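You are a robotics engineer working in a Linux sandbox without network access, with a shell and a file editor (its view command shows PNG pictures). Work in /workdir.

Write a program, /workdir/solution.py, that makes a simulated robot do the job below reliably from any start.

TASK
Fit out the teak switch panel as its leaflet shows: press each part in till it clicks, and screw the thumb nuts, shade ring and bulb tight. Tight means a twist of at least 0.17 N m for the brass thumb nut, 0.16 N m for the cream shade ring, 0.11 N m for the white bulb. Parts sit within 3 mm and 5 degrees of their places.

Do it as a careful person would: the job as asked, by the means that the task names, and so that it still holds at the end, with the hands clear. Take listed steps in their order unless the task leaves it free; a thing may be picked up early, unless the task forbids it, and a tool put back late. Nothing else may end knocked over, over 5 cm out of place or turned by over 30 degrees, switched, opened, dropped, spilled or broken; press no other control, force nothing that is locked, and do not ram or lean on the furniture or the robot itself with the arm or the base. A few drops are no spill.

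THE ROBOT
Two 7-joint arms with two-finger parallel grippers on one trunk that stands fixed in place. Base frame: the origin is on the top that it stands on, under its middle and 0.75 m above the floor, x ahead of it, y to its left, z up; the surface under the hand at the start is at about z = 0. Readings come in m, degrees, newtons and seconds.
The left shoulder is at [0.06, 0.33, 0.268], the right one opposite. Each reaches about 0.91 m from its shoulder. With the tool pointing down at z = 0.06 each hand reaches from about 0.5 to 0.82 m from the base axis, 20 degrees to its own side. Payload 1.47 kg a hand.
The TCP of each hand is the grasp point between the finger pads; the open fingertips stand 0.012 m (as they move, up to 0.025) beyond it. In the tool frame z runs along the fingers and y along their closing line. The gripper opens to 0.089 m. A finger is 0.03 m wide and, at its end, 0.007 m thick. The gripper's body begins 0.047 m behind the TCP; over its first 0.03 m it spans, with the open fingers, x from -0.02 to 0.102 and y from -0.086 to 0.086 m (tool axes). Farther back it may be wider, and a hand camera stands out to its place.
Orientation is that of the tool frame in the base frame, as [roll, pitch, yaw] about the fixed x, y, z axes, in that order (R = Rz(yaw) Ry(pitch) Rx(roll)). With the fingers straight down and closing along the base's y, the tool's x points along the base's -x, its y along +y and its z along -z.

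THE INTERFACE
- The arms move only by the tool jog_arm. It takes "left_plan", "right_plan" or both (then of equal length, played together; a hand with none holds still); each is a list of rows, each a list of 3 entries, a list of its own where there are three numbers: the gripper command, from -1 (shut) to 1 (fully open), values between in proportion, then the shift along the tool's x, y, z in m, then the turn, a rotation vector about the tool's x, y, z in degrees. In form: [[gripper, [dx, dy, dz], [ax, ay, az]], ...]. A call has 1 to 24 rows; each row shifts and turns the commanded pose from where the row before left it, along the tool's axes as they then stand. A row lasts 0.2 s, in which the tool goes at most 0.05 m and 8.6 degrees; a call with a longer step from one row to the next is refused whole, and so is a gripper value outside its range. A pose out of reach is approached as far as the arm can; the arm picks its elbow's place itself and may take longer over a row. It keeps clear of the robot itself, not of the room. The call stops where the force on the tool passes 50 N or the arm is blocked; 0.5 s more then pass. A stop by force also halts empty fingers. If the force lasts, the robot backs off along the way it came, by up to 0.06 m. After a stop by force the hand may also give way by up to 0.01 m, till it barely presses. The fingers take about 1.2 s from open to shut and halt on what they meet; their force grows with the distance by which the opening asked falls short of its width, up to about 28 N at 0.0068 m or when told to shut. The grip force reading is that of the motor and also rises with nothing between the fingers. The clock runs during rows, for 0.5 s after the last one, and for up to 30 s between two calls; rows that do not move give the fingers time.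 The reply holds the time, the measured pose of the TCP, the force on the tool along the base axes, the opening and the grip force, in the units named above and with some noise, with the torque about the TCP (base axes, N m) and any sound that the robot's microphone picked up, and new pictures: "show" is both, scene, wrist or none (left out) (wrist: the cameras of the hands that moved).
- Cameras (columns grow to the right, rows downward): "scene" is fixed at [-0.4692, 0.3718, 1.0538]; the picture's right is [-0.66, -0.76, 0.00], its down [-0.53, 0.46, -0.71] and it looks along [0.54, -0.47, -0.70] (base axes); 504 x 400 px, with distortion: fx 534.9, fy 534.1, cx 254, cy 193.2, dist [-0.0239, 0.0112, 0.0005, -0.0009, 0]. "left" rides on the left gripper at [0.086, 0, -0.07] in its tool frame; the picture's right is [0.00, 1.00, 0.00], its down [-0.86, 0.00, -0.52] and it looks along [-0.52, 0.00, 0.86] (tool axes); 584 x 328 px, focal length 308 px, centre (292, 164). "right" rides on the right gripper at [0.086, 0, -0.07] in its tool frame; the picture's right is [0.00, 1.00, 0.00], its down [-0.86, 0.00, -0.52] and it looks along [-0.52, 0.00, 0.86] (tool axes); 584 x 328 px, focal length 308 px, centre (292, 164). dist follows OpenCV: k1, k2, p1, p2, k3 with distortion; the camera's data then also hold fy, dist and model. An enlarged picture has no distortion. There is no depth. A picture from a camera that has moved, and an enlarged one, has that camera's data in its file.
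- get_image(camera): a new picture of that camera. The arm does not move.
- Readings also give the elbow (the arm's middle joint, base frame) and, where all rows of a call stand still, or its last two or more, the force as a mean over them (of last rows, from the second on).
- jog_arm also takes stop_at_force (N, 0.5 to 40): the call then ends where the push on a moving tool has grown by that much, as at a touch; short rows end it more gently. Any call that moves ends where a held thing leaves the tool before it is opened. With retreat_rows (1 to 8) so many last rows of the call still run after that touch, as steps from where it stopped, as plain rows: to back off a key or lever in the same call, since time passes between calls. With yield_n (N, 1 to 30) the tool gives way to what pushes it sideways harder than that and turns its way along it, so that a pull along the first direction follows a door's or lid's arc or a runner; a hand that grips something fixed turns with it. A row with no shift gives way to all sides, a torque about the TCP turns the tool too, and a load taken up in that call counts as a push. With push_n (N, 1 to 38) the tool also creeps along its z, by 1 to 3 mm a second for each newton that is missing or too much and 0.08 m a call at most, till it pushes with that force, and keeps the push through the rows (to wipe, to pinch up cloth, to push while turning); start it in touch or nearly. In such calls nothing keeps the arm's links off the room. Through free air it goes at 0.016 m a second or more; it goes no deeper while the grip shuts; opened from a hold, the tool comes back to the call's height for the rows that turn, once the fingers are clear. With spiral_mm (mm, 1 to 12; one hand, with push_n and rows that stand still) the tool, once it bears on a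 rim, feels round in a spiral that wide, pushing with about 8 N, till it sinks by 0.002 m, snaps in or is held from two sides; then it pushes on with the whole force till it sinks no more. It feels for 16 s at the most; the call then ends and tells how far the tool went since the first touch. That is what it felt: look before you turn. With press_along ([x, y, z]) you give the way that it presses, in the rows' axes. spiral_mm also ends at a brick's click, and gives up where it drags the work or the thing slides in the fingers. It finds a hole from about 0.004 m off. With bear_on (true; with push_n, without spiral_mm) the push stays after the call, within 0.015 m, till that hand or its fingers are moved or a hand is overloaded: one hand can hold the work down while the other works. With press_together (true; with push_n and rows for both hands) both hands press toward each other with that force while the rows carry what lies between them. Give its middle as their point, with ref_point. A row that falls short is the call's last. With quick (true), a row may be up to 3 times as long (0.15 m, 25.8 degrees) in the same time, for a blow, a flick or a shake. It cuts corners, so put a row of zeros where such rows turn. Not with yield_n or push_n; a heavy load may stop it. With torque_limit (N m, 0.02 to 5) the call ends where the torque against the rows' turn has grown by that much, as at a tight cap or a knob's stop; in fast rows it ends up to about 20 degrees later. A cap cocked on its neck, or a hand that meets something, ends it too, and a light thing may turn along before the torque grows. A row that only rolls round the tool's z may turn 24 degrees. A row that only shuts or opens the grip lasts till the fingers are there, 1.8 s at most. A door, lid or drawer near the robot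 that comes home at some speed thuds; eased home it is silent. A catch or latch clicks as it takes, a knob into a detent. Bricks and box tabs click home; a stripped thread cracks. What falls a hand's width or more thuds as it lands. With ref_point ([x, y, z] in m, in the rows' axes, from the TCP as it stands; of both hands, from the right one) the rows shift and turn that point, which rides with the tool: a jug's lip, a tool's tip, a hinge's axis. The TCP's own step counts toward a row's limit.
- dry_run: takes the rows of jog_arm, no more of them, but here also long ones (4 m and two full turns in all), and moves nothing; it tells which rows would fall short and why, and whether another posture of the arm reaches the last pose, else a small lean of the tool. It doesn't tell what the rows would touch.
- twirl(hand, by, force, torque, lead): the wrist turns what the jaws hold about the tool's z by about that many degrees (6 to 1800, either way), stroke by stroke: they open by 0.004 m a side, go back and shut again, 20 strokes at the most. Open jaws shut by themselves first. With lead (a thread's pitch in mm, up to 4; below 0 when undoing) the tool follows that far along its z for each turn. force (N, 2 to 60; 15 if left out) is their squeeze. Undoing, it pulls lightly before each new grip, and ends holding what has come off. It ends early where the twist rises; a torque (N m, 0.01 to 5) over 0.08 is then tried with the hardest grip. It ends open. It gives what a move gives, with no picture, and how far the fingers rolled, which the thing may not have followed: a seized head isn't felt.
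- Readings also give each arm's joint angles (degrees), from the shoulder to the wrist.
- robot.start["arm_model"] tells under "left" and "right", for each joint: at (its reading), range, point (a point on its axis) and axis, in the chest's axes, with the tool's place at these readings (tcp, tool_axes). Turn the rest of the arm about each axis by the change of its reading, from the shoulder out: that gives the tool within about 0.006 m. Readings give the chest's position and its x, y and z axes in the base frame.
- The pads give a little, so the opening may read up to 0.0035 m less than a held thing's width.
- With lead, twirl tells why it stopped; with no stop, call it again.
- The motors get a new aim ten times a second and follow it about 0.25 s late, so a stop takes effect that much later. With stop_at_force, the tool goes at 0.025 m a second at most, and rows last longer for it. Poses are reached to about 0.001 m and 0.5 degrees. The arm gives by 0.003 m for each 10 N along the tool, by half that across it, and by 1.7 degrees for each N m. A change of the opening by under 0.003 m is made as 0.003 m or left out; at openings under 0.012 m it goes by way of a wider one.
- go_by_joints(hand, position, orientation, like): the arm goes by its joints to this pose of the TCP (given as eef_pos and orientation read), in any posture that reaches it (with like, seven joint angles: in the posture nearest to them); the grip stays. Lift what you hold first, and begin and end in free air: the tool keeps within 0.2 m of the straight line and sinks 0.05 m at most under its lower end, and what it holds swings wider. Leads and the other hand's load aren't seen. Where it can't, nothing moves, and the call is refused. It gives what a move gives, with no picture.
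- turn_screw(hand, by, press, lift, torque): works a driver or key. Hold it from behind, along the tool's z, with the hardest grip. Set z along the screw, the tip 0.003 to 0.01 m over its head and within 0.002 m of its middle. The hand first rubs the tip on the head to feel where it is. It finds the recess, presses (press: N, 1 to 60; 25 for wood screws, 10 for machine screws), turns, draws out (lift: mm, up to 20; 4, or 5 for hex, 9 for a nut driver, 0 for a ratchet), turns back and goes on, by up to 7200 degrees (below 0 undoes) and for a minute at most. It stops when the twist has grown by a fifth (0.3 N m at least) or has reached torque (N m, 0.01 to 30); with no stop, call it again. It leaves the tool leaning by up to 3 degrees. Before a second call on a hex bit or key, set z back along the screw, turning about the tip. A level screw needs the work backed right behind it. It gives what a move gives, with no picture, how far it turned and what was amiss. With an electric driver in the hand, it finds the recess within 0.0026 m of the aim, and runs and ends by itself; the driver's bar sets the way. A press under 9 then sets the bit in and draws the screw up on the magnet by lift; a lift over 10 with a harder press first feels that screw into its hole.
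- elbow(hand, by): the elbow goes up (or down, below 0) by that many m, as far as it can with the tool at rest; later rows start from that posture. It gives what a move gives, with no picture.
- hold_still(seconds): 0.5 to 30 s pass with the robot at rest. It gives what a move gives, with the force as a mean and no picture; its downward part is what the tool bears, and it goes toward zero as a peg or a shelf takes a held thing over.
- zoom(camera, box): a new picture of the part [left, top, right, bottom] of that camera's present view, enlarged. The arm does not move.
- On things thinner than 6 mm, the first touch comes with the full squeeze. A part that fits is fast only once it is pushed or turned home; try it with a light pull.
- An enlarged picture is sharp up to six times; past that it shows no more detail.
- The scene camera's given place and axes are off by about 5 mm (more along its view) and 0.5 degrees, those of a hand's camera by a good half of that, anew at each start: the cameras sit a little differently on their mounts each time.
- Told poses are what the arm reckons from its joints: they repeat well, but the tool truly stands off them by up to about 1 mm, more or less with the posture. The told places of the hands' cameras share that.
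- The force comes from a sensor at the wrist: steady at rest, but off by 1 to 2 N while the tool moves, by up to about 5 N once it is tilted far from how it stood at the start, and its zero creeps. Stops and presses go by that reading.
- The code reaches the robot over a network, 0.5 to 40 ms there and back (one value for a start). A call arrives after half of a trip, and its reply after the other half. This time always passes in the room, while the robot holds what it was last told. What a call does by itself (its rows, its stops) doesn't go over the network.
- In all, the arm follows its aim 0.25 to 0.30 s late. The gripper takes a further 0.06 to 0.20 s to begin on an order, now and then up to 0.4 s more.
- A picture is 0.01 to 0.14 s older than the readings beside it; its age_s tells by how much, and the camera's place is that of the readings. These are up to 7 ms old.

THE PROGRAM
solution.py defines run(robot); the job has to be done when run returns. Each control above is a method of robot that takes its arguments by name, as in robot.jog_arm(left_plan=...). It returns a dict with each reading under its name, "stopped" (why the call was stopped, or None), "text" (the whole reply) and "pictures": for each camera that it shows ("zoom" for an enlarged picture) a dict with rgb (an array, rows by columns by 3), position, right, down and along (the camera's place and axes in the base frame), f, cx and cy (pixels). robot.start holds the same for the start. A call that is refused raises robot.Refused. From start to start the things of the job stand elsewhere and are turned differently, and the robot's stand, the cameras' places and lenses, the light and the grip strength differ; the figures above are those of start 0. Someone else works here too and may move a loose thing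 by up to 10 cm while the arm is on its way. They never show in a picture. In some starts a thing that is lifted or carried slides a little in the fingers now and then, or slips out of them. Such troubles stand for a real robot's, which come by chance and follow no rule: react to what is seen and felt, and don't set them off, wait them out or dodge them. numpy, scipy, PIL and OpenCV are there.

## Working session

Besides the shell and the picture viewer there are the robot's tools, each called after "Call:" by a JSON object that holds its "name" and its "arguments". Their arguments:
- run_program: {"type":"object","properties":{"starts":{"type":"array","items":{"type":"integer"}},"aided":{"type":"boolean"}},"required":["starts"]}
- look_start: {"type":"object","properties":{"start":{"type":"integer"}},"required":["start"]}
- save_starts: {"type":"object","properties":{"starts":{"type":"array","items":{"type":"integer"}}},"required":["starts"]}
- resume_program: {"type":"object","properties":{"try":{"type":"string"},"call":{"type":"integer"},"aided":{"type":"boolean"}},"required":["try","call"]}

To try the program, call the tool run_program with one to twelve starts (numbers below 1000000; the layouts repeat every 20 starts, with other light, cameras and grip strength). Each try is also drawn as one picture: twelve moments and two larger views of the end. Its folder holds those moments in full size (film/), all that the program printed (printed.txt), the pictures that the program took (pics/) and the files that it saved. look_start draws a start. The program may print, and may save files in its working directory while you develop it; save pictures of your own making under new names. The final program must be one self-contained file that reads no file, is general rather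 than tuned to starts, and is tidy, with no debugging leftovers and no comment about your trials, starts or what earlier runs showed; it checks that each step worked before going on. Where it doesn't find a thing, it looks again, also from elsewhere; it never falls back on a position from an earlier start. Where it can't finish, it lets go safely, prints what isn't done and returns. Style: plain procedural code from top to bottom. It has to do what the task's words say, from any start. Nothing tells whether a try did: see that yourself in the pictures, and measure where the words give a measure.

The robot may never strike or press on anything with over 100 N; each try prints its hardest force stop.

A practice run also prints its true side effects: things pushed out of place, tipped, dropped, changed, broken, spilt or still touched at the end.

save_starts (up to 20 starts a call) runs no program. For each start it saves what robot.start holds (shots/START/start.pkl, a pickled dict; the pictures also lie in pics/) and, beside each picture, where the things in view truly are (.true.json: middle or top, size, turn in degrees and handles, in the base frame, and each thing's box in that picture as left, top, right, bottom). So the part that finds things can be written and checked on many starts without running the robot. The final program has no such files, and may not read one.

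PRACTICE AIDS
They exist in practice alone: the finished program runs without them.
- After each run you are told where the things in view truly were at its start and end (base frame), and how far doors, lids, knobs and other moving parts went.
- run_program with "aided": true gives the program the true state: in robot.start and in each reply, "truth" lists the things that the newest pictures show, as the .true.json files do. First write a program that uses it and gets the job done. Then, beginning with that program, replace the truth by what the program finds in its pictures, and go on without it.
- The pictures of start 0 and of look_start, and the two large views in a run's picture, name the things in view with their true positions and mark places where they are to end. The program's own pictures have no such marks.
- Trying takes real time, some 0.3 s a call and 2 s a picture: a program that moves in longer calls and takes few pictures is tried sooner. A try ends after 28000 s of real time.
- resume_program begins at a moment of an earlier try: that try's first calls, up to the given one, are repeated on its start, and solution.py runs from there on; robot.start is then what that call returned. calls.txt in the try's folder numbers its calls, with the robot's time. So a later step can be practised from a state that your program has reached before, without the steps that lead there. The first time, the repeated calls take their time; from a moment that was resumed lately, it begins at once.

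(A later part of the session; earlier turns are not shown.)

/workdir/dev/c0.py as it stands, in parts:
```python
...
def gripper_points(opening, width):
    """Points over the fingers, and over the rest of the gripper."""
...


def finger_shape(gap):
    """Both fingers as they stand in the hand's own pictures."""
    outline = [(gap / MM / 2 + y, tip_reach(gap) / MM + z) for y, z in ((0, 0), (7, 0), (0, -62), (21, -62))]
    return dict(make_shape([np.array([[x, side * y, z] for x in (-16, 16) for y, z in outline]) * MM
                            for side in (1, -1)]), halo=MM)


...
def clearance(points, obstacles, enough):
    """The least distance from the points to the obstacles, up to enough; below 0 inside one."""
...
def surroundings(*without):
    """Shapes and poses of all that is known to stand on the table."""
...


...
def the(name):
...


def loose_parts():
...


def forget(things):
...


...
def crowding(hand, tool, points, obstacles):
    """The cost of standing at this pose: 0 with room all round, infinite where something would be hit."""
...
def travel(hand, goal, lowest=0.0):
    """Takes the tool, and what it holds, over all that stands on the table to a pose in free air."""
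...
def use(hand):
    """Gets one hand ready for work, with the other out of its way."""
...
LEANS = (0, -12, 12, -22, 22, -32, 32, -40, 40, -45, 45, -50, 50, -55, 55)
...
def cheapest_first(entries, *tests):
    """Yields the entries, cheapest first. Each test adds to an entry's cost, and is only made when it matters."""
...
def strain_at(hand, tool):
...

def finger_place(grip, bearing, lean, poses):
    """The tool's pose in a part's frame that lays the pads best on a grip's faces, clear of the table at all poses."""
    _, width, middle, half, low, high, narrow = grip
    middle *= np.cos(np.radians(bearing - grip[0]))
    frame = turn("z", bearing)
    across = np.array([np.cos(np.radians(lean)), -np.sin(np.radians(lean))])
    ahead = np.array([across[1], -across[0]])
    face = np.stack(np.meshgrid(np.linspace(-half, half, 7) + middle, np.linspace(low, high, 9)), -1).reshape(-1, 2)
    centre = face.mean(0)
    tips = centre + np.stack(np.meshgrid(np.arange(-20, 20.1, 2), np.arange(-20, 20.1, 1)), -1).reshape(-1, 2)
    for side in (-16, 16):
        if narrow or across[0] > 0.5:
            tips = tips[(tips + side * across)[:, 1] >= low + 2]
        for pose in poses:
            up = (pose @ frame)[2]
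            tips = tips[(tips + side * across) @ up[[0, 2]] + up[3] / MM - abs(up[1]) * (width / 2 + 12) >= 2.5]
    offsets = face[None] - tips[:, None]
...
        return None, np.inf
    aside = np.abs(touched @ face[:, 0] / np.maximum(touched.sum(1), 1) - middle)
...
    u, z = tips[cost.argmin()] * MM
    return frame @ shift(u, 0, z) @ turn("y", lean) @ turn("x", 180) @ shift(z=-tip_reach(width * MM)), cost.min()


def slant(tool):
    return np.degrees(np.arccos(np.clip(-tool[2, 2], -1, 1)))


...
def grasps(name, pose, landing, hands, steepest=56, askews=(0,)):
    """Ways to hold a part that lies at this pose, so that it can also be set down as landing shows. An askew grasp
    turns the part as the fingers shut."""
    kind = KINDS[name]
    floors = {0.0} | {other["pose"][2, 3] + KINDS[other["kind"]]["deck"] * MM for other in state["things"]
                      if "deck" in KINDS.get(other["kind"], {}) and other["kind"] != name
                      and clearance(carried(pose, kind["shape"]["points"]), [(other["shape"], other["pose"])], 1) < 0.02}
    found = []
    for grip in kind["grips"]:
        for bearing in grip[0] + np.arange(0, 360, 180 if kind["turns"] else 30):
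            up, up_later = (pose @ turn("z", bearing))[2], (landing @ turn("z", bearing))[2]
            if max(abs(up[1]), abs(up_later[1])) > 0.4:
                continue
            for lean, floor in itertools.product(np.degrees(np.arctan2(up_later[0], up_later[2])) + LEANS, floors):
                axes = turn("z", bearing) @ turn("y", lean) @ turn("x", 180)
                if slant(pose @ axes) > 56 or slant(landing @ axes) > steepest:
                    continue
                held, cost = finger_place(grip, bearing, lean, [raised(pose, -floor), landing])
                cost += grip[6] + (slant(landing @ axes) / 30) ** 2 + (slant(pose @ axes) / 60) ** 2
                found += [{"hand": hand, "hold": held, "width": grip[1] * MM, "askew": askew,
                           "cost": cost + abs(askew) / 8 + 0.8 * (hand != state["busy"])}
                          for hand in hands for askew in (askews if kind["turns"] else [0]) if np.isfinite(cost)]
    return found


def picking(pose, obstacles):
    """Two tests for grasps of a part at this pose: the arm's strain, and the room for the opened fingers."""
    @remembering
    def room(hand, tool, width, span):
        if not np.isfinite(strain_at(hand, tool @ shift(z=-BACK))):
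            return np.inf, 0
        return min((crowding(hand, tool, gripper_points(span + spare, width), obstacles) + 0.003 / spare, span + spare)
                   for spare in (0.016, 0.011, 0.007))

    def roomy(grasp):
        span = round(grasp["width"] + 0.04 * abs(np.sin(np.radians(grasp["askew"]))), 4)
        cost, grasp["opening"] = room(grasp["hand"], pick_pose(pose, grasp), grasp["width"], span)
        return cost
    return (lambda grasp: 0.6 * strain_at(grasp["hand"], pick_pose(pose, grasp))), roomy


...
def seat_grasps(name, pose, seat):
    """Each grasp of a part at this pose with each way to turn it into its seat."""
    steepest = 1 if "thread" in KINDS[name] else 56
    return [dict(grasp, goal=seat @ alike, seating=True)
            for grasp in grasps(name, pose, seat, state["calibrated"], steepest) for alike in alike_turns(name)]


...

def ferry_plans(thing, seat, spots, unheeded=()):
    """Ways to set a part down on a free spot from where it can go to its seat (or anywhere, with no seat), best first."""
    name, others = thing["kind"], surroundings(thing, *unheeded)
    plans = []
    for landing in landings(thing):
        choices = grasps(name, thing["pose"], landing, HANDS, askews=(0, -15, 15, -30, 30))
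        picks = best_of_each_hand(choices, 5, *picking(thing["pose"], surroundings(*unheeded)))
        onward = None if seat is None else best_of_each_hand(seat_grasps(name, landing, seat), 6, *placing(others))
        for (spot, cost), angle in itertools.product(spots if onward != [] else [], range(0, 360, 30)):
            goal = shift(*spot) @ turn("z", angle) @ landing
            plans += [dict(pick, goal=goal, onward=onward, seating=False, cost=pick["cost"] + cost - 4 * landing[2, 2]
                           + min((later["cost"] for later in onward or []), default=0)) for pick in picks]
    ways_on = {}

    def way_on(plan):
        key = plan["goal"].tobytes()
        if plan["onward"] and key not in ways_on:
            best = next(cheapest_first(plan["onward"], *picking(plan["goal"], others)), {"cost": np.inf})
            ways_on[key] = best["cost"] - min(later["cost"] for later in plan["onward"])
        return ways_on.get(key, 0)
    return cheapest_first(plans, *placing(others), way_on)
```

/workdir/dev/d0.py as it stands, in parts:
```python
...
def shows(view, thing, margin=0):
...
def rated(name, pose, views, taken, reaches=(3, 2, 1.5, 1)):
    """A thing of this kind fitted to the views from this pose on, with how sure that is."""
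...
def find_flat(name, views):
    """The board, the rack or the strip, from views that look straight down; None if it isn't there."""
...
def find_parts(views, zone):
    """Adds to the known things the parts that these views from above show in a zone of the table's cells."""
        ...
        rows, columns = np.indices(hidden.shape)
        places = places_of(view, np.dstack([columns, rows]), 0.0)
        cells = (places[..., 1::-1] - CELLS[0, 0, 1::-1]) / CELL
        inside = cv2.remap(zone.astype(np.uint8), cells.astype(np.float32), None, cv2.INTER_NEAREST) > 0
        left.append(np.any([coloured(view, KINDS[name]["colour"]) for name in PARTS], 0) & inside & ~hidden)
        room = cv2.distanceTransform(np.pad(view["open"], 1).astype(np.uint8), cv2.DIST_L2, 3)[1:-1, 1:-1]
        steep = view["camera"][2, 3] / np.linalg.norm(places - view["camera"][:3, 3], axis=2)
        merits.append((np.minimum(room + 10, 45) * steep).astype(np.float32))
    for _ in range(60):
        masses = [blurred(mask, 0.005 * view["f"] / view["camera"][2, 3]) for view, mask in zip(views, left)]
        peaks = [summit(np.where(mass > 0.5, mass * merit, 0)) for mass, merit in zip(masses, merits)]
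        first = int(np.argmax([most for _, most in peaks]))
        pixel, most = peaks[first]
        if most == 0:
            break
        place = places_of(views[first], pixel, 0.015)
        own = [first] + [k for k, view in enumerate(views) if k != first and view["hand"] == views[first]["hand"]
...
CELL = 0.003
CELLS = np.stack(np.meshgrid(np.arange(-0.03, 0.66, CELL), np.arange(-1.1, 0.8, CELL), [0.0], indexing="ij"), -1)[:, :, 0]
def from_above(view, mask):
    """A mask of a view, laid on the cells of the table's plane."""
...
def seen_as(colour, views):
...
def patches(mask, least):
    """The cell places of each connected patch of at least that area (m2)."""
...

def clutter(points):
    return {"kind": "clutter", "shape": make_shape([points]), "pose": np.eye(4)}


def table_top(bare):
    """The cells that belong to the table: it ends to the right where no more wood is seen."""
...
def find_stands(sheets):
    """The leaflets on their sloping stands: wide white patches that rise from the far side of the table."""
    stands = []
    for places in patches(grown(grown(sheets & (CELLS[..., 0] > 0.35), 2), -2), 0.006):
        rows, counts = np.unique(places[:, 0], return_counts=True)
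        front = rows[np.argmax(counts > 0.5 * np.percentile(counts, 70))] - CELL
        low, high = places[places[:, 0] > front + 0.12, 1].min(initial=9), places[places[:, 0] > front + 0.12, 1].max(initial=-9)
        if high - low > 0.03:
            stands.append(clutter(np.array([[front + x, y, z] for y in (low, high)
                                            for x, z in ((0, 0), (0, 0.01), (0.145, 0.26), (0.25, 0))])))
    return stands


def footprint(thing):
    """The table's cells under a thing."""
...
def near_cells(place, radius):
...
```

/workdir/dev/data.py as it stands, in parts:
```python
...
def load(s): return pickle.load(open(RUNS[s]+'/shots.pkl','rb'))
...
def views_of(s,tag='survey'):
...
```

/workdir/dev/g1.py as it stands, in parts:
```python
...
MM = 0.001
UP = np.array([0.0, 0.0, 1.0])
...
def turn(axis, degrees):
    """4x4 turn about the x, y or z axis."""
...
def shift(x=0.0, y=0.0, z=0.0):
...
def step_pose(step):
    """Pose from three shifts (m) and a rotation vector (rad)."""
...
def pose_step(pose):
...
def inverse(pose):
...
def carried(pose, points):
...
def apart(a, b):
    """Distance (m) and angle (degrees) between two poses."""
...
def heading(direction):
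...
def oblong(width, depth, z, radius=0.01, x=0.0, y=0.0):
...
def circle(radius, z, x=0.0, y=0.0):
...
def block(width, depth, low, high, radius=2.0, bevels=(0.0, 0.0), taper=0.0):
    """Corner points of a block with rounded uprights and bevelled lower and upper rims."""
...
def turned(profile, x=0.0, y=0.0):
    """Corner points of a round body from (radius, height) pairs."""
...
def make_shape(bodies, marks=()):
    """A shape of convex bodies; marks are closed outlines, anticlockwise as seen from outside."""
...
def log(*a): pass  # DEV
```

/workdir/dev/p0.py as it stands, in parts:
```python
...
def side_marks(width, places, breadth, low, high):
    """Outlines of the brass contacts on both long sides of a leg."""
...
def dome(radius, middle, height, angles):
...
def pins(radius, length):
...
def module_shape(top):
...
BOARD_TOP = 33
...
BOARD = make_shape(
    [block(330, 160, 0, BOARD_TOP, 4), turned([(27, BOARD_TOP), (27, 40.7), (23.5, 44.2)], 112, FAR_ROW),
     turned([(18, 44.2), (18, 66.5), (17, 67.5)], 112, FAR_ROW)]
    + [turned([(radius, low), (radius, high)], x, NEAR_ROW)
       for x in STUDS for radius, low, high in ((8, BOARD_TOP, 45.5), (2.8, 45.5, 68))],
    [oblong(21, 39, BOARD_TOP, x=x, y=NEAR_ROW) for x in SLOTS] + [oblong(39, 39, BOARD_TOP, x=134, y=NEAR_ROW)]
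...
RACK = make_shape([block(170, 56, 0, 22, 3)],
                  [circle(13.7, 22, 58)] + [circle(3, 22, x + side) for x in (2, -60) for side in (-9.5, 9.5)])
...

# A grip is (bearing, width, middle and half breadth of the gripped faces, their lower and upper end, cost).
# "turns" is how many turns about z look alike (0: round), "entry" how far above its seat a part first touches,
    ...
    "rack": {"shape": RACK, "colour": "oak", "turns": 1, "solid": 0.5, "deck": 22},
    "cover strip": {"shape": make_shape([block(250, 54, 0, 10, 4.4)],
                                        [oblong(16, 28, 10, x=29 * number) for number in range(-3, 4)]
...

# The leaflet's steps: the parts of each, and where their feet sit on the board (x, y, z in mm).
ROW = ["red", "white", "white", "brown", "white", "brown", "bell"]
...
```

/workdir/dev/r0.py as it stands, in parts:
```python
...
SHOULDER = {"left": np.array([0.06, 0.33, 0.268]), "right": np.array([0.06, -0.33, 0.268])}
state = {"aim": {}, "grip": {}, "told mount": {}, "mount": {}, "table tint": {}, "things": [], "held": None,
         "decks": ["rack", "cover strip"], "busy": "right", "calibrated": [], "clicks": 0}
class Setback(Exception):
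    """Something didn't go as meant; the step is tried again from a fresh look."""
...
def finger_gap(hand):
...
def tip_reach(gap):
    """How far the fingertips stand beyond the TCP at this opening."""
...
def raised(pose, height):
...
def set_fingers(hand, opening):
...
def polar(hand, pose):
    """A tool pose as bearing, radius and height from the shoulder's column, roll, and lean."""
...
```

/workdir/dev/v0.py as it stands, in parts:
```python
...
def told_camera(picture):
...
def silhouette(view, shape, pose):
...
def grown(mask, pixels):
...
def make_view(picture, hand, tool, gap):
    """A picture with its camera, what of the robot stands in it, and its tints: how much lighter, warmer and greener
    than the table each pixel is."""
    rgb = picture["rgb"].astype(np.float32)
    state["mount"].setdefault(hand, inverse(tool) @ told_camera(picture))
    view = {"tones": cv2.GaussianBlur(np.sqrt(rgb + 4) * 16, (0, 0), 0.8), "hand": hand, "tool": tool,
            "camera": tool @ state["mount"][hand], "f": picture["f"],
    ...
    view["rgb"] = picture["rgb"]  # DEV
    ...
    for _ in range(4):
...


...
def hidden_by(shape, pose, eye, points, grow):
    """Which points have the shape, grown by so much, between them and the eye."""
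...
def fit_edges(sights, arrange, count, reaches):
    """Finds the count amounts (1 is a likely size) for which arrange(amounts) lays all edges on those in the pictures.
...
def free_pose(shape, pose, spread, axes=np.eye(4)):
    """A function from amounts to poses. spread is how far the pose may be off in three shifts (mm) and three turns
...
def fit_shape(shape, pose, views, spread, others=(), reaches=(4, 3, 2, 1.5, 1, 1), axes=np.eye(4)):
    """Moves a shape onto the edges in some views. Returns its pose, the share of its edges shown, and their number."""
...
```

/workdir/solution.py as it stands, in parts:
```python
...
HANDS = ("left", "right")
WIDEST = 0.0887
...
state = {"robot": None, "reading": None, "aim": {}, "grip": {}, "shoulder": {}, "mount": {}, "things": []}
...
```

View /workdir/tmp/sheet.png

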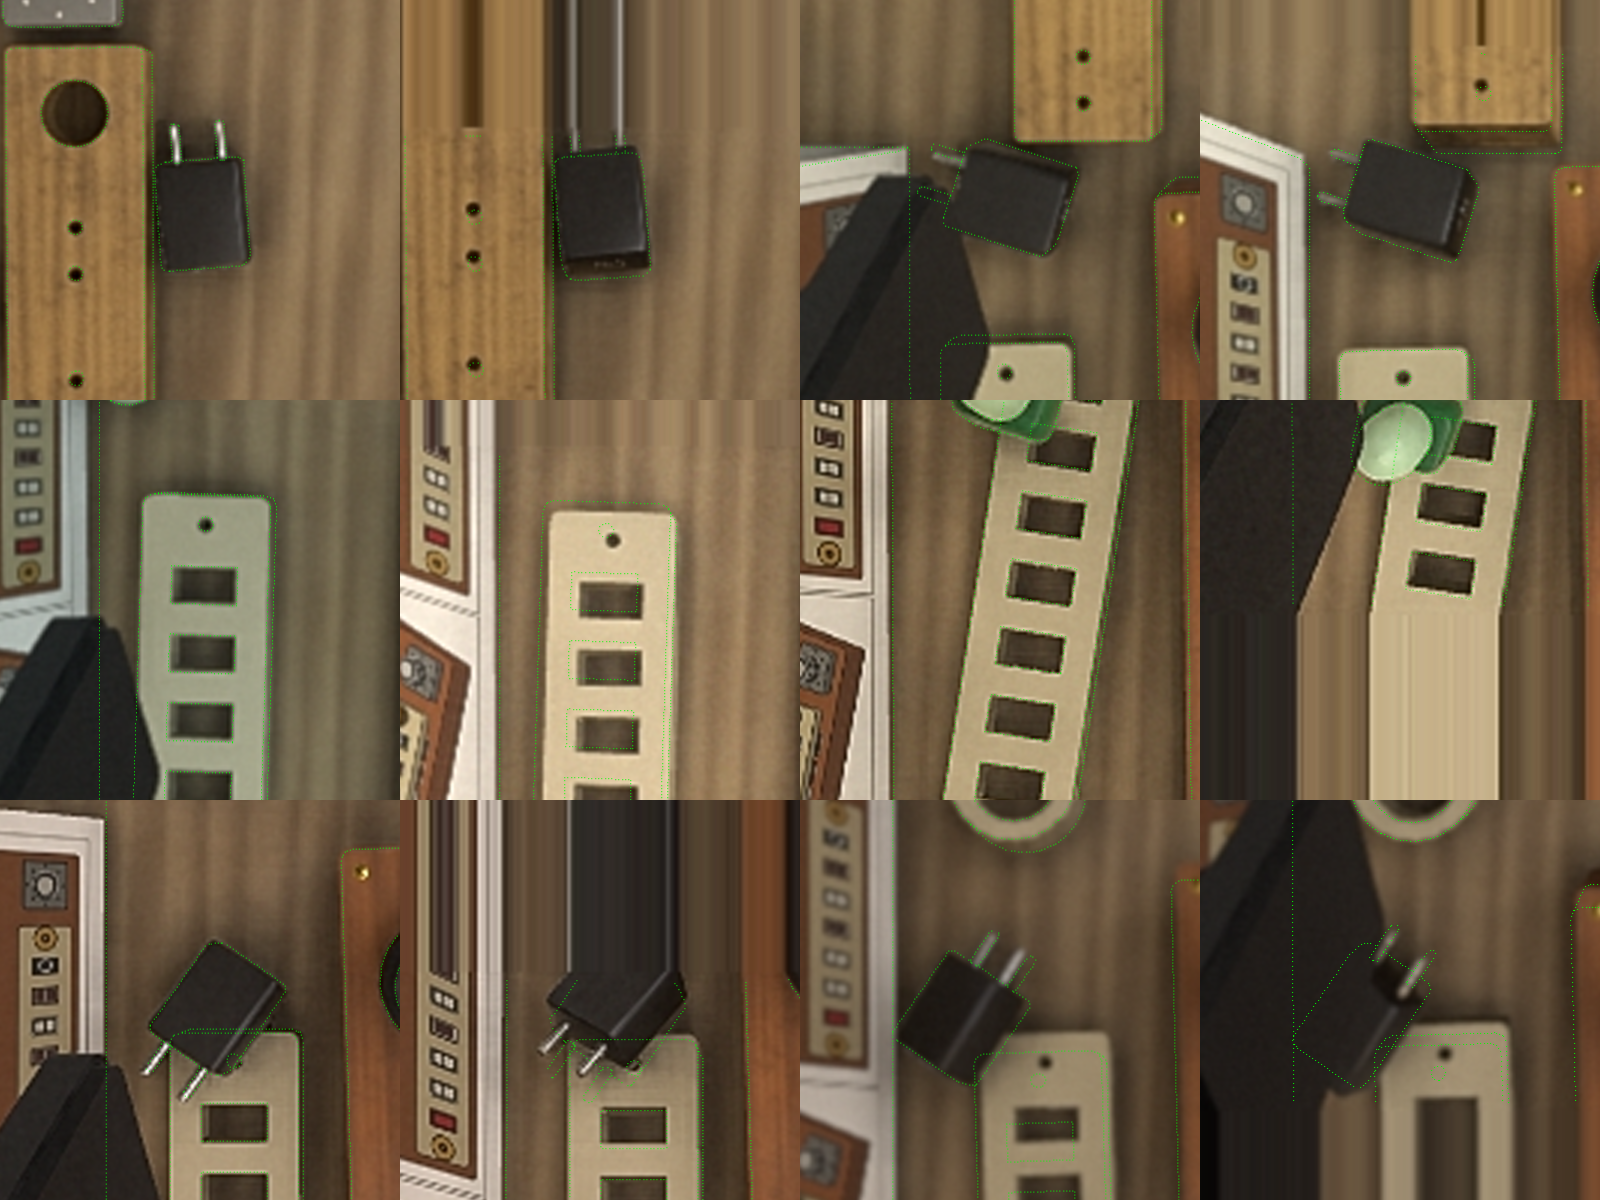

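```bash
cd /workdir/dev; python3 - <<'E'
s=open('p0.py').read()
i=s.index('# A grip is'); j=s.index("# The leaflet's steps")
s=s[:i]+'''
def side_grip(bearing, width, half, low, high, cost=0.0, middle=0):
    """Two opposite faces to hold a part by: how far apart, half their breadth, their lower and upper end, their middle."""
    return {"frame": turn("z", bearing), "width": width, "half": half, "low": low, "high": high, "cost": cost,
            "middle": middle, "deepest": low + 2}


def end_grip(length):
    """A hold on a plug that lies flat, between its pins and its head."""
    return dict(side_grip(0, length, 9, -3, 3, 3), frame=shift(z=length / 2 * MM) @ turn("x", 90), deepest=-99)


# "turns" is how many turns about z look alike (0: round), "entry" how far above its seat a part first touches (mm),
# "solid" how much of its outline its colour fills, "rests" what it can lie on, and "deck" the height of a flat top.
# "thread" holds the pitch (mm), the twist to ask for (N m), the squeeze (N) and the thread's length (mm).
MODULE_GRIPS = [side_grip(0, 46, 11, 18, 30), side_grip(90, 24, 22, 18, 30)]
SWITCH = {"shape": module_shape(block(13, 23.6, 30.2, 44, 2, (0, 1), 1.2)), "turns": 2, "entry": 17.5,
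          "grips": MODULE_GRIPS + [side_grip(90, 12.6, 10, 31, 44, 0.8), side_grip(0, 23, 5, 31, 44, 1.5)]}
SOCKET = {"shape": make_shape([block(45.5, 37.6, 0, 17.7, 1.5, (1.5, 0)), block(52, 46, 17.7, 30, 3)],
                              [circle(2.75, 30, x) for x in (-9.5, 9.5)] + [circle(2.4, 30.2, 0, y) for y in (-17, 17)]),
          "turns": 2, "rests": "foot flank side head", "entry": 17.5,
          "grips": [side_grip(0, 46, 23, 18, 30), side_grip(90, 52, 20, 18, 30)]}
KINDS = {
    "board": {"shape": BOARD, "colour": "teak", "turns": 1, "solid": 0.6, "deck": BOARD_TOP},
    "rack": {"shape": RACK, "colour": "oak", "turns": 1, "solid": 0.5, "deck": 22},
    "cover strip": {"shape": make_shape([block(250, 54, 0, 10, 4.4)],
                                        [oblong(16, 28, 10, x=29 * number) for number in range(-3, 4)]
                                        + [circle(3.1, 10, x) for x in (-113, 113)]),
                    "colour": "cream", "turns": 2, "solid": 0.6, "deck": 10, "entry": 23,
                    "grips": [side_grip(0, 54, 20, 0, 10, abs(x) / 25, x) for x in (0, -25, 25, -50, 50)]},
    "red module": dict(SWITCH, colour="red"),
    "white module": dict(SWITCH, colour="white"),
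    "brown module": dict(SWITCH, colour="brown"),
    "bell module": {"shape": module_shape(turned([(6.3, 30.2), (6, 43), (5.2, 44)])), "colour": "black", "turns": 2,
                    "entry": 17.5, "grips": MODULE_GRIPS + [side_grip(bearing, 12.3, 2, 31, 44, 2) for bearing in (0, 90)]},
    "thumb nut": {"shape": make_shape([turned([(7.9, 0), (7.9, 6.4)]), turned([(11.85, 6.4), (11.85, 18)])],
                                      [circle(3.15, 18), circle(3.15, 0)[::-1]]),
                  "colour": "brass", "turns": 0, "rests": "foot side head", "entry": 12, "thread": (1.0, 0.24, 15, 6),
                  "grips": [side_grip(0, 23.7, 2, 6.5, 18)]},
    "fuse carrier": {"shape": make_shape([block(22.3, 44.3, 0, 18, 1.5, (1.5, 0)), block(28, 52, 18, 29.5, 3.2, (1.2, 1.8)),
                                          block(15.8, 41.2, 29.5, 44.2, 4, (0, 1.5), 1)],
                                         side_marks(22.3, (-14, 14), 7, 4.5, 14)
                                         + [circle(4.6, 44.4, 0, y) for y in (-11, 11)]),
                     "colour": "white", "turns": 2, "entry": 17.5,
                     "grips": [side_grip(0, 52, 11, 18, 29), side_grip(90, 28, 23, 18, 29),
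                               side_grip(90, 15.5, 17, 30, 44, 0.6), side_grip(0, 41, 5, 30, 44, 1)]},
    "white socket": dict(SOCKET, colour="white"),
    "brown socket": dict(SOCKET, colour="brown"),
    "shade ring": {"shape": make_shape([turned([(26.75, 0), (26.75, 16)])], [circle(18.9, 16), circle(18.9, 0)[::-1]]),
                   "colour": "cream", "turns": 0, "rests": "foot side", "solid": 0.3, "entry": 23,
                   "thread": (2.0, 0.23, 15, 3.5), "grips": [side_grip(0, 53.5, 2, 1, 16)]},
    "regulator": {"shape": make_shape([block(37.5, 37.5, 0, 18, 1.5, (1.5, 0)), block(46, 46, 18, 30, 3.4, (1, 1)),
                                       turned([(3, 30), (3, 41), (2, 42)])]),
                  "colour": "grey", "turns": 4, "rests": "foot side", "entry": 17.5,
                  "grips": [side_grip(bearing, 46, 20, 18, 30) for bearing in (0, 90)]},
    "bulb": {"shape": make_shape([turned([(11.1, 0), (12.6, 2), (12.6, 21.5)]),
                                  turned([(13.5, 21.5), (15.8, 32.8), (18.8, 41.8)]),
                                  turned([(18.8, 41.8)] + dome(22.9, 54.8, 23.2, [-18, 0, 20, 40, 60, 80]))]),
             "colour": "white", "turns": 0, "rests": "foot side", "entry": 21, "thread": (3.0, 0.16, 12, 6),
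             "grips": [side_grip(0, 45.8, 3, 46, 62)]},
    "knob": {"shape": make_shape([turned([(13.7, 0), (13.7, 20)])], [circle(9, 20), circle(3.2, 0)[::-1]]),
             "colour": "plain", "turns": 0, "rests": "foot side head", "solid": 0.7, "entry": 11,
             "grips": [side_grip(0, 27.4, 2, 2, 20)]},
    "charger": {"shape": make_shape(pins(1.9, 16.5) + [block(36, 22, 16.5, 60, 4, (1.5, 1.5))]), "colour": "black",
                "turns": 2, "rests": "side flank head", "entry": 16,
                "grips": [side_grip(90, 36, 9, 19, 58), side_grip(0, 22, 15, 19, 58), end_grip(60)]},
    "night light": {"shape": make_shape(pins(2.3, 15.6) + [block(36, 26, 15.6, 35.4, 5.6, (1.5, 2)),
                                                           turned([(12.2, 35.4)] + dome(12.4, 50, 12, [0, 25, 50, 75]))]),
                    "colour": "green", "turns": 2, "rests": "foot side flank", "entry": 16,
                    "grips": [side_grip(90, 36, 9, 17, 34), side_grip(0, 26, 14, 17, 34), end_grip(62)]},
}

'''+s[j:]
open('p0.py','w').write(s)

s=open('c0.py').read()
i=s.index('def finger_place'); j=s.index('def slant')
s=s[:i]+'''def finger_place(grip, lean, poses):
    """The tool's pose in a part's frame that lays the pads best on a grip's faces, clear of the table at all poses."""
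    across = np.array([np.cos(np.radians(lean)), -np.sin(np.radians(lean))])
    ahead = np.array([across[1], -across[0]])
    face = np.stack(np.meshgrid(np.linspace(-1, 1, 7) * grip["half"] + grip["middle"],
                                np.linspace(grip["low"], grip["high"], 9)), -1).reshape(-1, 2)
    centre = face.mean(0)
    tips = centre + np.stack(np.meshgrid(np.arange(-20, 20.1, 2), np.arange(-20, 20.1, 1)), -1).reshape(-1, 2)
    for side in (-16, 16):
        if grip["cost"] or across[0] > 0.5:
            tips = tips[(tips + side * across)[:, 1] >= grip["deepest"]]
        for pose in poses:
            up = (pose @ grip["frame"])[2]
            tips = tips[(tips + side * across) @ up[[0, 2]] + up[3] / MM - abs(up[1]) * (grip["width"] / 2 + 12) >= 2.5]
    offsets = face[None] - tips[:, None]
    touched = (np.abs(offsets @ across) < 15) & (offsets @ ahead < -1) & (offsets @ ahead > -34)
    if not touched.any():
        return None, np.inf
    aside = np.abs(touched @ face[:, 0] / np.maximum(touched.sum(1), 1) - grip["middle"])
    cost = 0.12 / (touched.mean(1) + 0.01) + aside / 15 + np.linalg.norm(tips - 13 * ahead - centre, axis=1) / 40
    along, height = tips[cost.argmin()] * MM
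    tool = shift(along, 0, height) @ turn("y", lean) @ turn("x", 180) @ shift(z=-tip_reach(grip["width"] * MM))
    return grip["frame"] @ tool, cost.min() + grip["cost"]


'''+s[j:]
i=s.index('    found = []\n    for grip in kind["grips"]'); j=s.index('def picking')
s=s[:i]+'''    found = []
    for grip, bearing in itertools.product(kind["grips"], range(0, 1 if kind["turns"] else 180, 30)):
        grip = dict(grip, frame=turn("z", bearing) @ grip["frame"])
        up, up_later = (pose @ grip["frame"])[2], (landing @ grip["frame"])[2]
        if max(abs(up[1]), abs(up_later[1])) > 0.45:
            continue
        for lean, floor in itertools.product(np.degrees(np.arctan2(up_later[0], up_later[2])) + LEANS, floors):
            axes = grip["frame"] @ turn("y", lean) @ turn("x", 180)
            if slant(pose @ axes) > 56 or slant(landing @ axes) > steepest:
                continue
            held, cost = finger_place(grip, lean, [raised(pose, -floor), landing])
            cost += (slant(landing @ axes) / 30) ** 2 + (slant(pose @ axes) / 60) ** 2
            found += [{"hand": hand, "hold": held @ turn("z", roll), "width": grip["width"] * MM, "askew": askew,
                       "cost": cost + abs(askew) / 8 + 0.8 * (hand != state["busy"])}
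                      for hand, roll, askew in itertools.product(hands, (0, 180), askews if kind["turns"] else [0])
                      if np.isfinite(cost)]
    return found


'''+s[j:]
s=s.replace('''def ferry_plans(thing, seat, spots, unheeded=()):
    """Ways to set a part down on a free spot from where it can go to its seat (or anywhere, with no seat), best first."""
    name, others = thing["kind"], surroundings(thing, *unheeded)
''','''def ferry_plans(thing, seat, spots, unheeded=()):
    """Ways to set a part down on a free spot from where it can go to its seat (or anywhere, with no seat), best first."""
    name, others = thing["kind"], surroundings(thing, *unheeded)
''')
open('c0.py','w').write(s)
s=open('d0.py').read()
s=s.replace('for _ in range(60):','for _ in range(120):')
open('d0.py','w').write(s)
s=open('v0.py').read()
s=s.replace('''    state["mount"].setdefault(hand, inverse(tool) @ told_camera(picture))
''','''    state["mount"].setdefault(hand, inverse(tool) @ told_camera(picture))  # DEV
''')
open('v0.py','w').write(s)
E
cat > l0.py <<'E'
from d0 import *

# ---------------------------------------------------------------- looking round

PICTURE = [0, 0, 584, 328]
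STRAIGHT_DOWN = -31
SURVEY = {"left": (0.04, 0.27, 0.50), "right": (-0.17, -0.40, -0.62, -0.84)}


def snap(hand):
    """A view from a hand's camera. It is taken as an enlargement, which has no distortion."""
    picture = state["robot"].zoom(camera=hand, box=PICTURE)["pictures"]["zoom"]
    view = make_view(picture, hand, told_camera(picture) @ inverse(state["told mount"][hand]), finger_gap(hand))
    keep_shot(picture, view)  # DEV
    return view


def aimed(hand, place, distance, bearing, tilt):
    """The tool's pose at which the hand's camera looks at a place from that far."""
    tool = turn("z", bearing) @ turn("y", tilt) @ turn("x", 180)
    return shift(*(place - carried(tool @ state["mount"][hand], [0, 0, distance]))) @ tool


def look_poses(place, distance, hands):
    """Poses from which a hand has a free view down on a place, best first."""
    obstacles = surroundings()
    patch = place + np.vstack([circle(35, 0)[::4], [[0, 0, 0]]])
    tall = [(shape, pose) for shape, pose in obstacles if shape["high"][2] > 0.2]

    def hindrance(option):
        if clearance(carried(option["tool"], np.vstack(gripper_points(WIDEST, WIDEST))), obstacles, 0.02) < 0.015:
            return np.inf
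        eye = (option["tool"] @ state["mount"][option["hand"]])[:3, 3]
        hidden = np.any([hidden_by(shape, pose, eye, patch, 0) for shape, pose in tall], 0)
        return 8 * hidden.mean() + crowding(option["hand"], option["tool"], gripper_points(WIDEST, WIDEST), obstacles)

    options = []
    for hand, bearing, tilt, more in itertools.product(hands, range(0, 360, 20), (STRAIGHT_DOWN, -16, 0), (0, 0.05)):
        tool = aimed(hand, place, distance + more, bearing, tilt)
        options.append({"hand": hand, "tool": tool, "cost": ((tilt - STRAIGHT_DOWN) / 20) ** 2 + 30 * more
                        + 1.2 * (hand != state["busy"]) + apart(tool, state["aim"][hand])[1] / 300})
    return cheapest_first(options, lambda option: strain_at(option["hand"], option["tool"]), hindrance)


def view_from(hand, tool, lowest=0.0):
    """Takes a hand to a pose and gives its view from there; None if it can't get there."""
    if not state["held"]:
        state["grip"][hand] = 1.0
    try:
        use(hand)
        travel(hand, tool, lowest)
    except Setback as trouble:
        log("NO VIEW", trouble)  # DEV
        return None
    if not state["held"] and finger_gap(hand) < WIDEST - 0.003:
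        set_fingers(hand, WIDEST)
    return snap(hand)


def view_of(place, distance):
    hands = [state["held"]["hand"]] if state["held"] else HANDS
    for option in itertools.islice(look_poses(place, distance, hands), 0, 12, 2):
        view = view_from(option["hand"], option["tool"])
        if view:
            return view
    raise Setback("no hand can look there")


def survey_views():
    """Views straight down on all of the table."""
    views = []
    for hand, stops in SURVEY.items():
        for y in stops:
            views.append(view_from(hand, aimed(hand, np.array([0.31, y, 0]), 0.4, -90, STRAIGHT_DOWN), 0.23))
    return [view for view in views if view]


def fit_mount(hand, views):
    """Finds how a hand's camera really sits, from views of the board from several sides. Tells whether they agree."""
    board, told = the("board"), state["told mount"][hand]
    posed = free_pose(BOARD, board["pose"], (8, 8, 0, 0, 0, 1.5))

    def mount(amounts):
        return told @ step_pose(amounts[:6] * np.repeat([0.003, np.radians(0.3)], 3))

    def arrange(amounts):
        return [view["camera"] @ inverse(view["tool"] @ mount(amounts)) @ posed(amounts[6:]) for view in views]

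    amounts, share, _ = fit_edges([(BOARD, view, view["robot"]) for view in views], arrange, 9,
                                  (9, 8, 7, 6, 5, 4, 3, 2, 1.5, 1.5, 1, 1))
    log("MOUNT", hand, len(views), amounts.round(2), round(share, 2))  # DEV
    if share < 0.35:
        return False
    state["mount"][hand], board["pose"] = mount(amounts), posed(amounts[6:])
    return True


def calibrate(hand, overviews):
    """Looks at the board from several sides, so that this hand's camera can guide parts into it."""
    board = the("board")["pose"]
    along = np.clip(carried(inverse(board), SHOULDER[hand])[0], -0.09, 0.09)
    tools = []
    for option in look_poses(carried(board, [along, 0, BOARD_TOP * MM]), 0.21, [hand]):
        if option["cost"] > 7 or len(tools) == 4:
            break
        if all(apart(option["tool"], other)[1] > 65 for other in tools):
            tools.append(option["tool"])
    if len(tools) < 3:
        return
    views = [view_from(hand, tool, 0.18) for tool in sorted(tools, key=lambda tool: polar(hand, tool)[3])]
    views = [view for view in views if view]
    if len(views) >= 3 and fit_mount(hand, views + [view for view in overviews if view["hand"] == hand]):
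        state["calibrated"].append(hand)
        for view in overviews:
            view["camera"] = view["tool"] @ state["mount"][view["hand"]]


def explained(views):
    """The table's cells that known things hide in any of the views."""
    return np.any([from_above(view, sum(silhouette(view, *item) for item in surroundings())) for view in views], 0)


def take_stock(views, zone):
    """Replaces what is known of the loose things in a zone of the table by what these views show."""
    def inside(thing):
        return zone[footprint(thing)].mean() > 0.5 if footprint(thing).any() else False

    bare = seen_as("table", views)
    forget([thing for thing in loose_parts() if inside(thing)])
    doubtful = [thing for thing in state["things"] if thing["kind"] == "clutter" and inside(thing)]
    forget(doubtful)
    find_parts(views, zone)
    clear = bare | grown(explained(views), 2)
    state["things"] += [thing for thing in doubtful if clear[footprint(thing)].mean() < 0.6]
    state["bare"] |= bare


def mark_clutter(views):
    """Adds what is neither table nor a known thing as a thing to keep clear of; a wide one may also be tall."""
    seen = np.any([from_above(view, view["open"]) for view in views], 0)
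    unknown = seen & state["top"] & ~state["bare"] & ~grown(explained(views), 3)
    for places in patches(grown(grown(unknown, -1), 1), 0.00012):
        height = 0.16 if len(places) * CELL ** 2 > 0.002 else 0.03
        state["things"].append(clutter(np.vstack([places, places + height * UP]), "clutter"))


def survey():
    """Finds the table's edge, the stands, the board and all that lies about, and calibrates the cameras."""
    views = survey_views()
    if not views:
        raise Setback("the table can't be looked at")
    state["bare"] = seen_as("table", views)
    state["top"] = table_top(state["bare"])
    stands = find_stands(seen_as("white", views) & ~state["bare"] & state["top"])
    board = find_flat("board", views)
    if not board:
        raise Setback("the board isn't to be seen")
    state["things"] = [dict(board, seat=np.eye(4))] + stands
    for hand in HANDS[::-1]:
        calibrate(hand, views)
    if not state["calibrated"]:
        raise Setback("no camera could be calibrated")
    state["things"] += [thing for thing in (find_flat("rack", views), find_flat("cover strip", views)) if thing]
    take_stock(views, work_zone())
    mark_clutter(views)


def work_zone():
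    return state["top"] & (np.abs(CELLS[..., 1] - the("board")["pose"][1, 3]) < 0.66)


def look_at(place, distance=0.22):
    """Takes a fresh look at what lies round a place. Returns the view."""
    view = view_of(place, distance)
    for thing in state["things"]:
        if thing["kind"] in ("rack", "cover strip") and "seat" not in thing and shows(view, thing, 20):
            seen = rated(thing["kind"], thing["pose"], [view], [~view["open"]], (6, 4, 3, 2, 1.5, 1))
            thing.update(seen if seen["sure"] > 0.3 else {"sure": 0.0})
    take_stock([view], near_cells(place, 0.42 * distance) & grown(from_above(view, view["open"]), -3) & state["top"]
               | near_cells(place, 0.04))
    return view


def fit_board(view, reaches):
    """Follows the board, with what sits on it, to where a view shows it. Returns the share of their edges seen."""
    fixed = [thing for thing in state["things"] if "seat" in thing]
    posed = free_pose(BOARD, fixed[0]["pose"], (5, 5, 0, 0, 0, 1))
    hiding = view["robot"] + [(thing["shape"], thing["pose"]) for thing in fixed + loose_parts()]
    if state["held"]:
        hiding.append((dict(state["held"]["thing"]["shape"], halo=MM), view["tool"] @ inverse(state["held"]["hold"])))
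    amounts, share, _ = fit_edges([(thing["shape"], view, hiding) for thing in fixed],
                                  lambda amounts: [posed(amounts) @ thing["seat"] for thing in fixed], 3, reaches)
    log("BOARD", (amounts * [5, 5, 1]).round(2), round(share, 2))  # DEV
    if share > 0.3:
        move_board(posed(amounts))
    return share


def move_board(pose):
    for thing in state["things"]:
        if "seat" in thing:
            thing["pose"] = pose @ thing["seat"]


def fit_held(view):
    """Finds how the held part really sits between the fingers. Returns the share of its edges seen."""
    held = state["held"]
    shape, pose = held["thing"]["shape"], view["tool"] @ inverse(held["hold"])
    spread = (3, 0.7, 1.5, 4 if held["thing"]["kind"] == "bulb" else 0, 4, 0)
    fits = []
    for along, deeper, pitch in [(0, 0, 0), *itertools.product((0, -5, 5), (0, 5), (0, -12, 12, -24, 24))]:
        slid = view["tool"] @ shift(along * MM, 0, deeper * MM + 0.01) @ turn("y", pitch) @ shift(z=-0.01)
        fits.append(fit_shape(shape, slid @ inverse(held["hold"]), [view], spread, axes=view["tool"],
                              reaches=(6, 5, 4, 3, 2, 1.5, 1, 1)))
        if fits[0][1] > 0.5:
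            break
    best, share, _ = max(fits, key=lambda fit: fit[1] - 2 * apart(fit[0], pose)[0] - apart(fit[0], pose)[1] / 500)
    step = pose_step(inverse(view["tool"]) @ best @ shift(*shape["middle"]) @ inverse(inverse(view["tool"]) @ pose @ shift(*shape["middle"])))  # DEV
    log("HELD", held["thing"]["kind"], (carried(inverse(view["tool"]) @ best, shape["middle"]) - carried(inverse(held["hold"]), shape["middle"])).round(5) * 1000, np.degrees(step[3:]).round(1), round(share, 2), len(fits))  # DEV
    held["hold"] = inverse(best) @ view["tool"]
    return share
E
python3 - <<'E'
s=open('/workdir/dev/d0.py').read()
s=s.replace('''def clutter(points):
    return {"kind": "clutter", "shape"''','''def clutter(points, name):
    return {"kind": name, "shape"''').replace('(0.145, 0.26), (0.25, 0))])))','(0.145, 0.26), (0.25, 0))]), "stand"))')
open('/workdir/dev/d0.py','w').write(s)
E
cat > t11.py <<'E'
from data import *
import l0
from l0 import *
l0.log=lambda *a:print(*a,end=' ')
for s in eval(sys.argv[1]):
    V,T=views_of(s); P=[p for p in load(s) if p['tag']=='board']; h=P[0]['hand']
    state['told mount']=dict(state['mount'])
    N=[make_view(p,h,told_camera(p)@inverse(state['told mount'][h]),0.0887) for p in P]
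    K=pickle.load(open(f'/workdir/tmp/flat{s}.pkl','rb')); state['things']=[K[0]]
    print(s,end=' '); fit_mount(h,N+[v for v in V if v['hand']==h])
    tb=[t for t in T if t['kind']=='board'][0]
    print(((K[0]['pose'][:2,3]-tb['centre'][:2])*1000).round(1),round(heading(K[0]['pose'][:3,0])-tb['yaw'],1))
E
OMP_NUM_THREADS=1 python3 t11.py 'sorted(RUNS)'
```

```text
0 MOUNT right 7 [-0.03 -0.12  0.29  1.44  0.36  0.18 -0.06 -0.43 -0.03] 0.85 [ 0.8 -0.7] 0.1
1 MOUNT left 6 [-0.59 -0.59  2.41  0.96  0.54  1.65 -0.03 -0.11 -0.09] 0.85 [-1.9  2.1] 0.0
2 MOUNT right 7 [-1.14  0.18 -1.01 -0.18 -0.21 -0.    0.48  0.15  0.02] 0.81 [ 0.8 -0.9] -0.1
3 MOUNT right 7 [-0.46 -1.27  0.15 -0.77  0.27 -0.12  0.09 -0.27  0.01] 0.82 [-0.8 -0.1] 0.4
4 MOUNT left 6 [ 0.48 -1.47 -2.07 -0.58 -0.35  0.71 -0.41 -0.14 -0.19] 0.8 [ 0.1 -0.8] -0.4
5 MOUNT right 7 [ 0.38 -0.31 -0.59 -0.04  0.38  0.26 -0.26 -0.13  0.02] 0.81 [2.2 0.4] -0.0
6 MOUNT right 7 [ 0.06  1.22  0.33  0.01  0.29  0.52 -0.07  0.46 -0.03] 0.81 [ 1.2 -0.5] -0.5
7 MOUNT right 7 [-0.1   0.7   1.19  0.43 -0.68  0.1   0.26  0.16  0.05] 0.76 [-1.4 -0.6] 0.1
8 MOUNT left 6 [ 0.35 -0.48  0.74  0.16  0.33  0.64 -0.27 -0.12 -0.13] 0.75 [-1.3 -1.2] -0.3
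9 MOUNT right 7 [ 0.94  0.29  1.24 -0.53 -0.14  0.73 -0.3   0.19 -0.05] 0.76 [1.7 0.1] 0.5
10 MOUNT right 7 [-0.19  1.06  0.96  0.11  0.49  0.21 -0.04  0.34  0.03] 0.86 [0.9 1.1] -0.2
11 MOUNT right 7 [ 0.13 -0.45  0.52 -0.69  0.35 -1.37 -0.08 -0.02  0.03] 0.74 [ 1.  -0.1] -0.1
12 MOUNT right 7 [-0.35  1.54 -0.46 -0.07 -0.56 -0.01  0.13 -0.31 -0.22] 0.73 [1.3 1. ] 0.0
13 MOUNT right 7 [-0.18 -0.05  1.84 -0.1  -0.48  0.08  0.23 -0.06 -0.02] 0.81 [ 1.4 -0.5] 0.2
14 MOUNT right 7 [ 0.62  0.3  -1.22 -0.77  0.33  0.1  -0.06  0.64 -0.11] 0.85 [0.3 1.1] -0.5
15 MOUNT right 7 [-0.58  0.67 -0.06 -0.42  0.18  0.74  0.17  0.38 -0.03] 0.82 [1.  0.6] -0.2
16 MOUNT right 7 [-0.51 -0.18  1.17 -0.39 -0.15  0.42  0.29  0.03 -0.  ] 0.81 [1.  0.8] 0.5
17 MOUNT right 7 [-0.23 -0.05  0.32 -0.53  1.37  0.89 -0.26  0.14 -0.01] 0.8 [ 0.5 -1.7] 0.4
18 MOUNT right 7 [ 0.96  0.72  0.26 -0.51 -0.8  -0.07 -0.15  0.39 -0.02] 0.78 [-1.   0.7] 0.5
19 MOUNT right 7 [ 1.06 -0.64 -1.56 -0.03 -0.11  0.3  -0.4  -0.13  0.04] 0.83 [ 1.3 -0.4] 0.0
24 MOUNT left 6 [ 1.27  0.17  1.81 -0.7  -0.3   1.17  0.36 -0.16 -0.05] 0.79 [-1.  -2.1] -0.6
```

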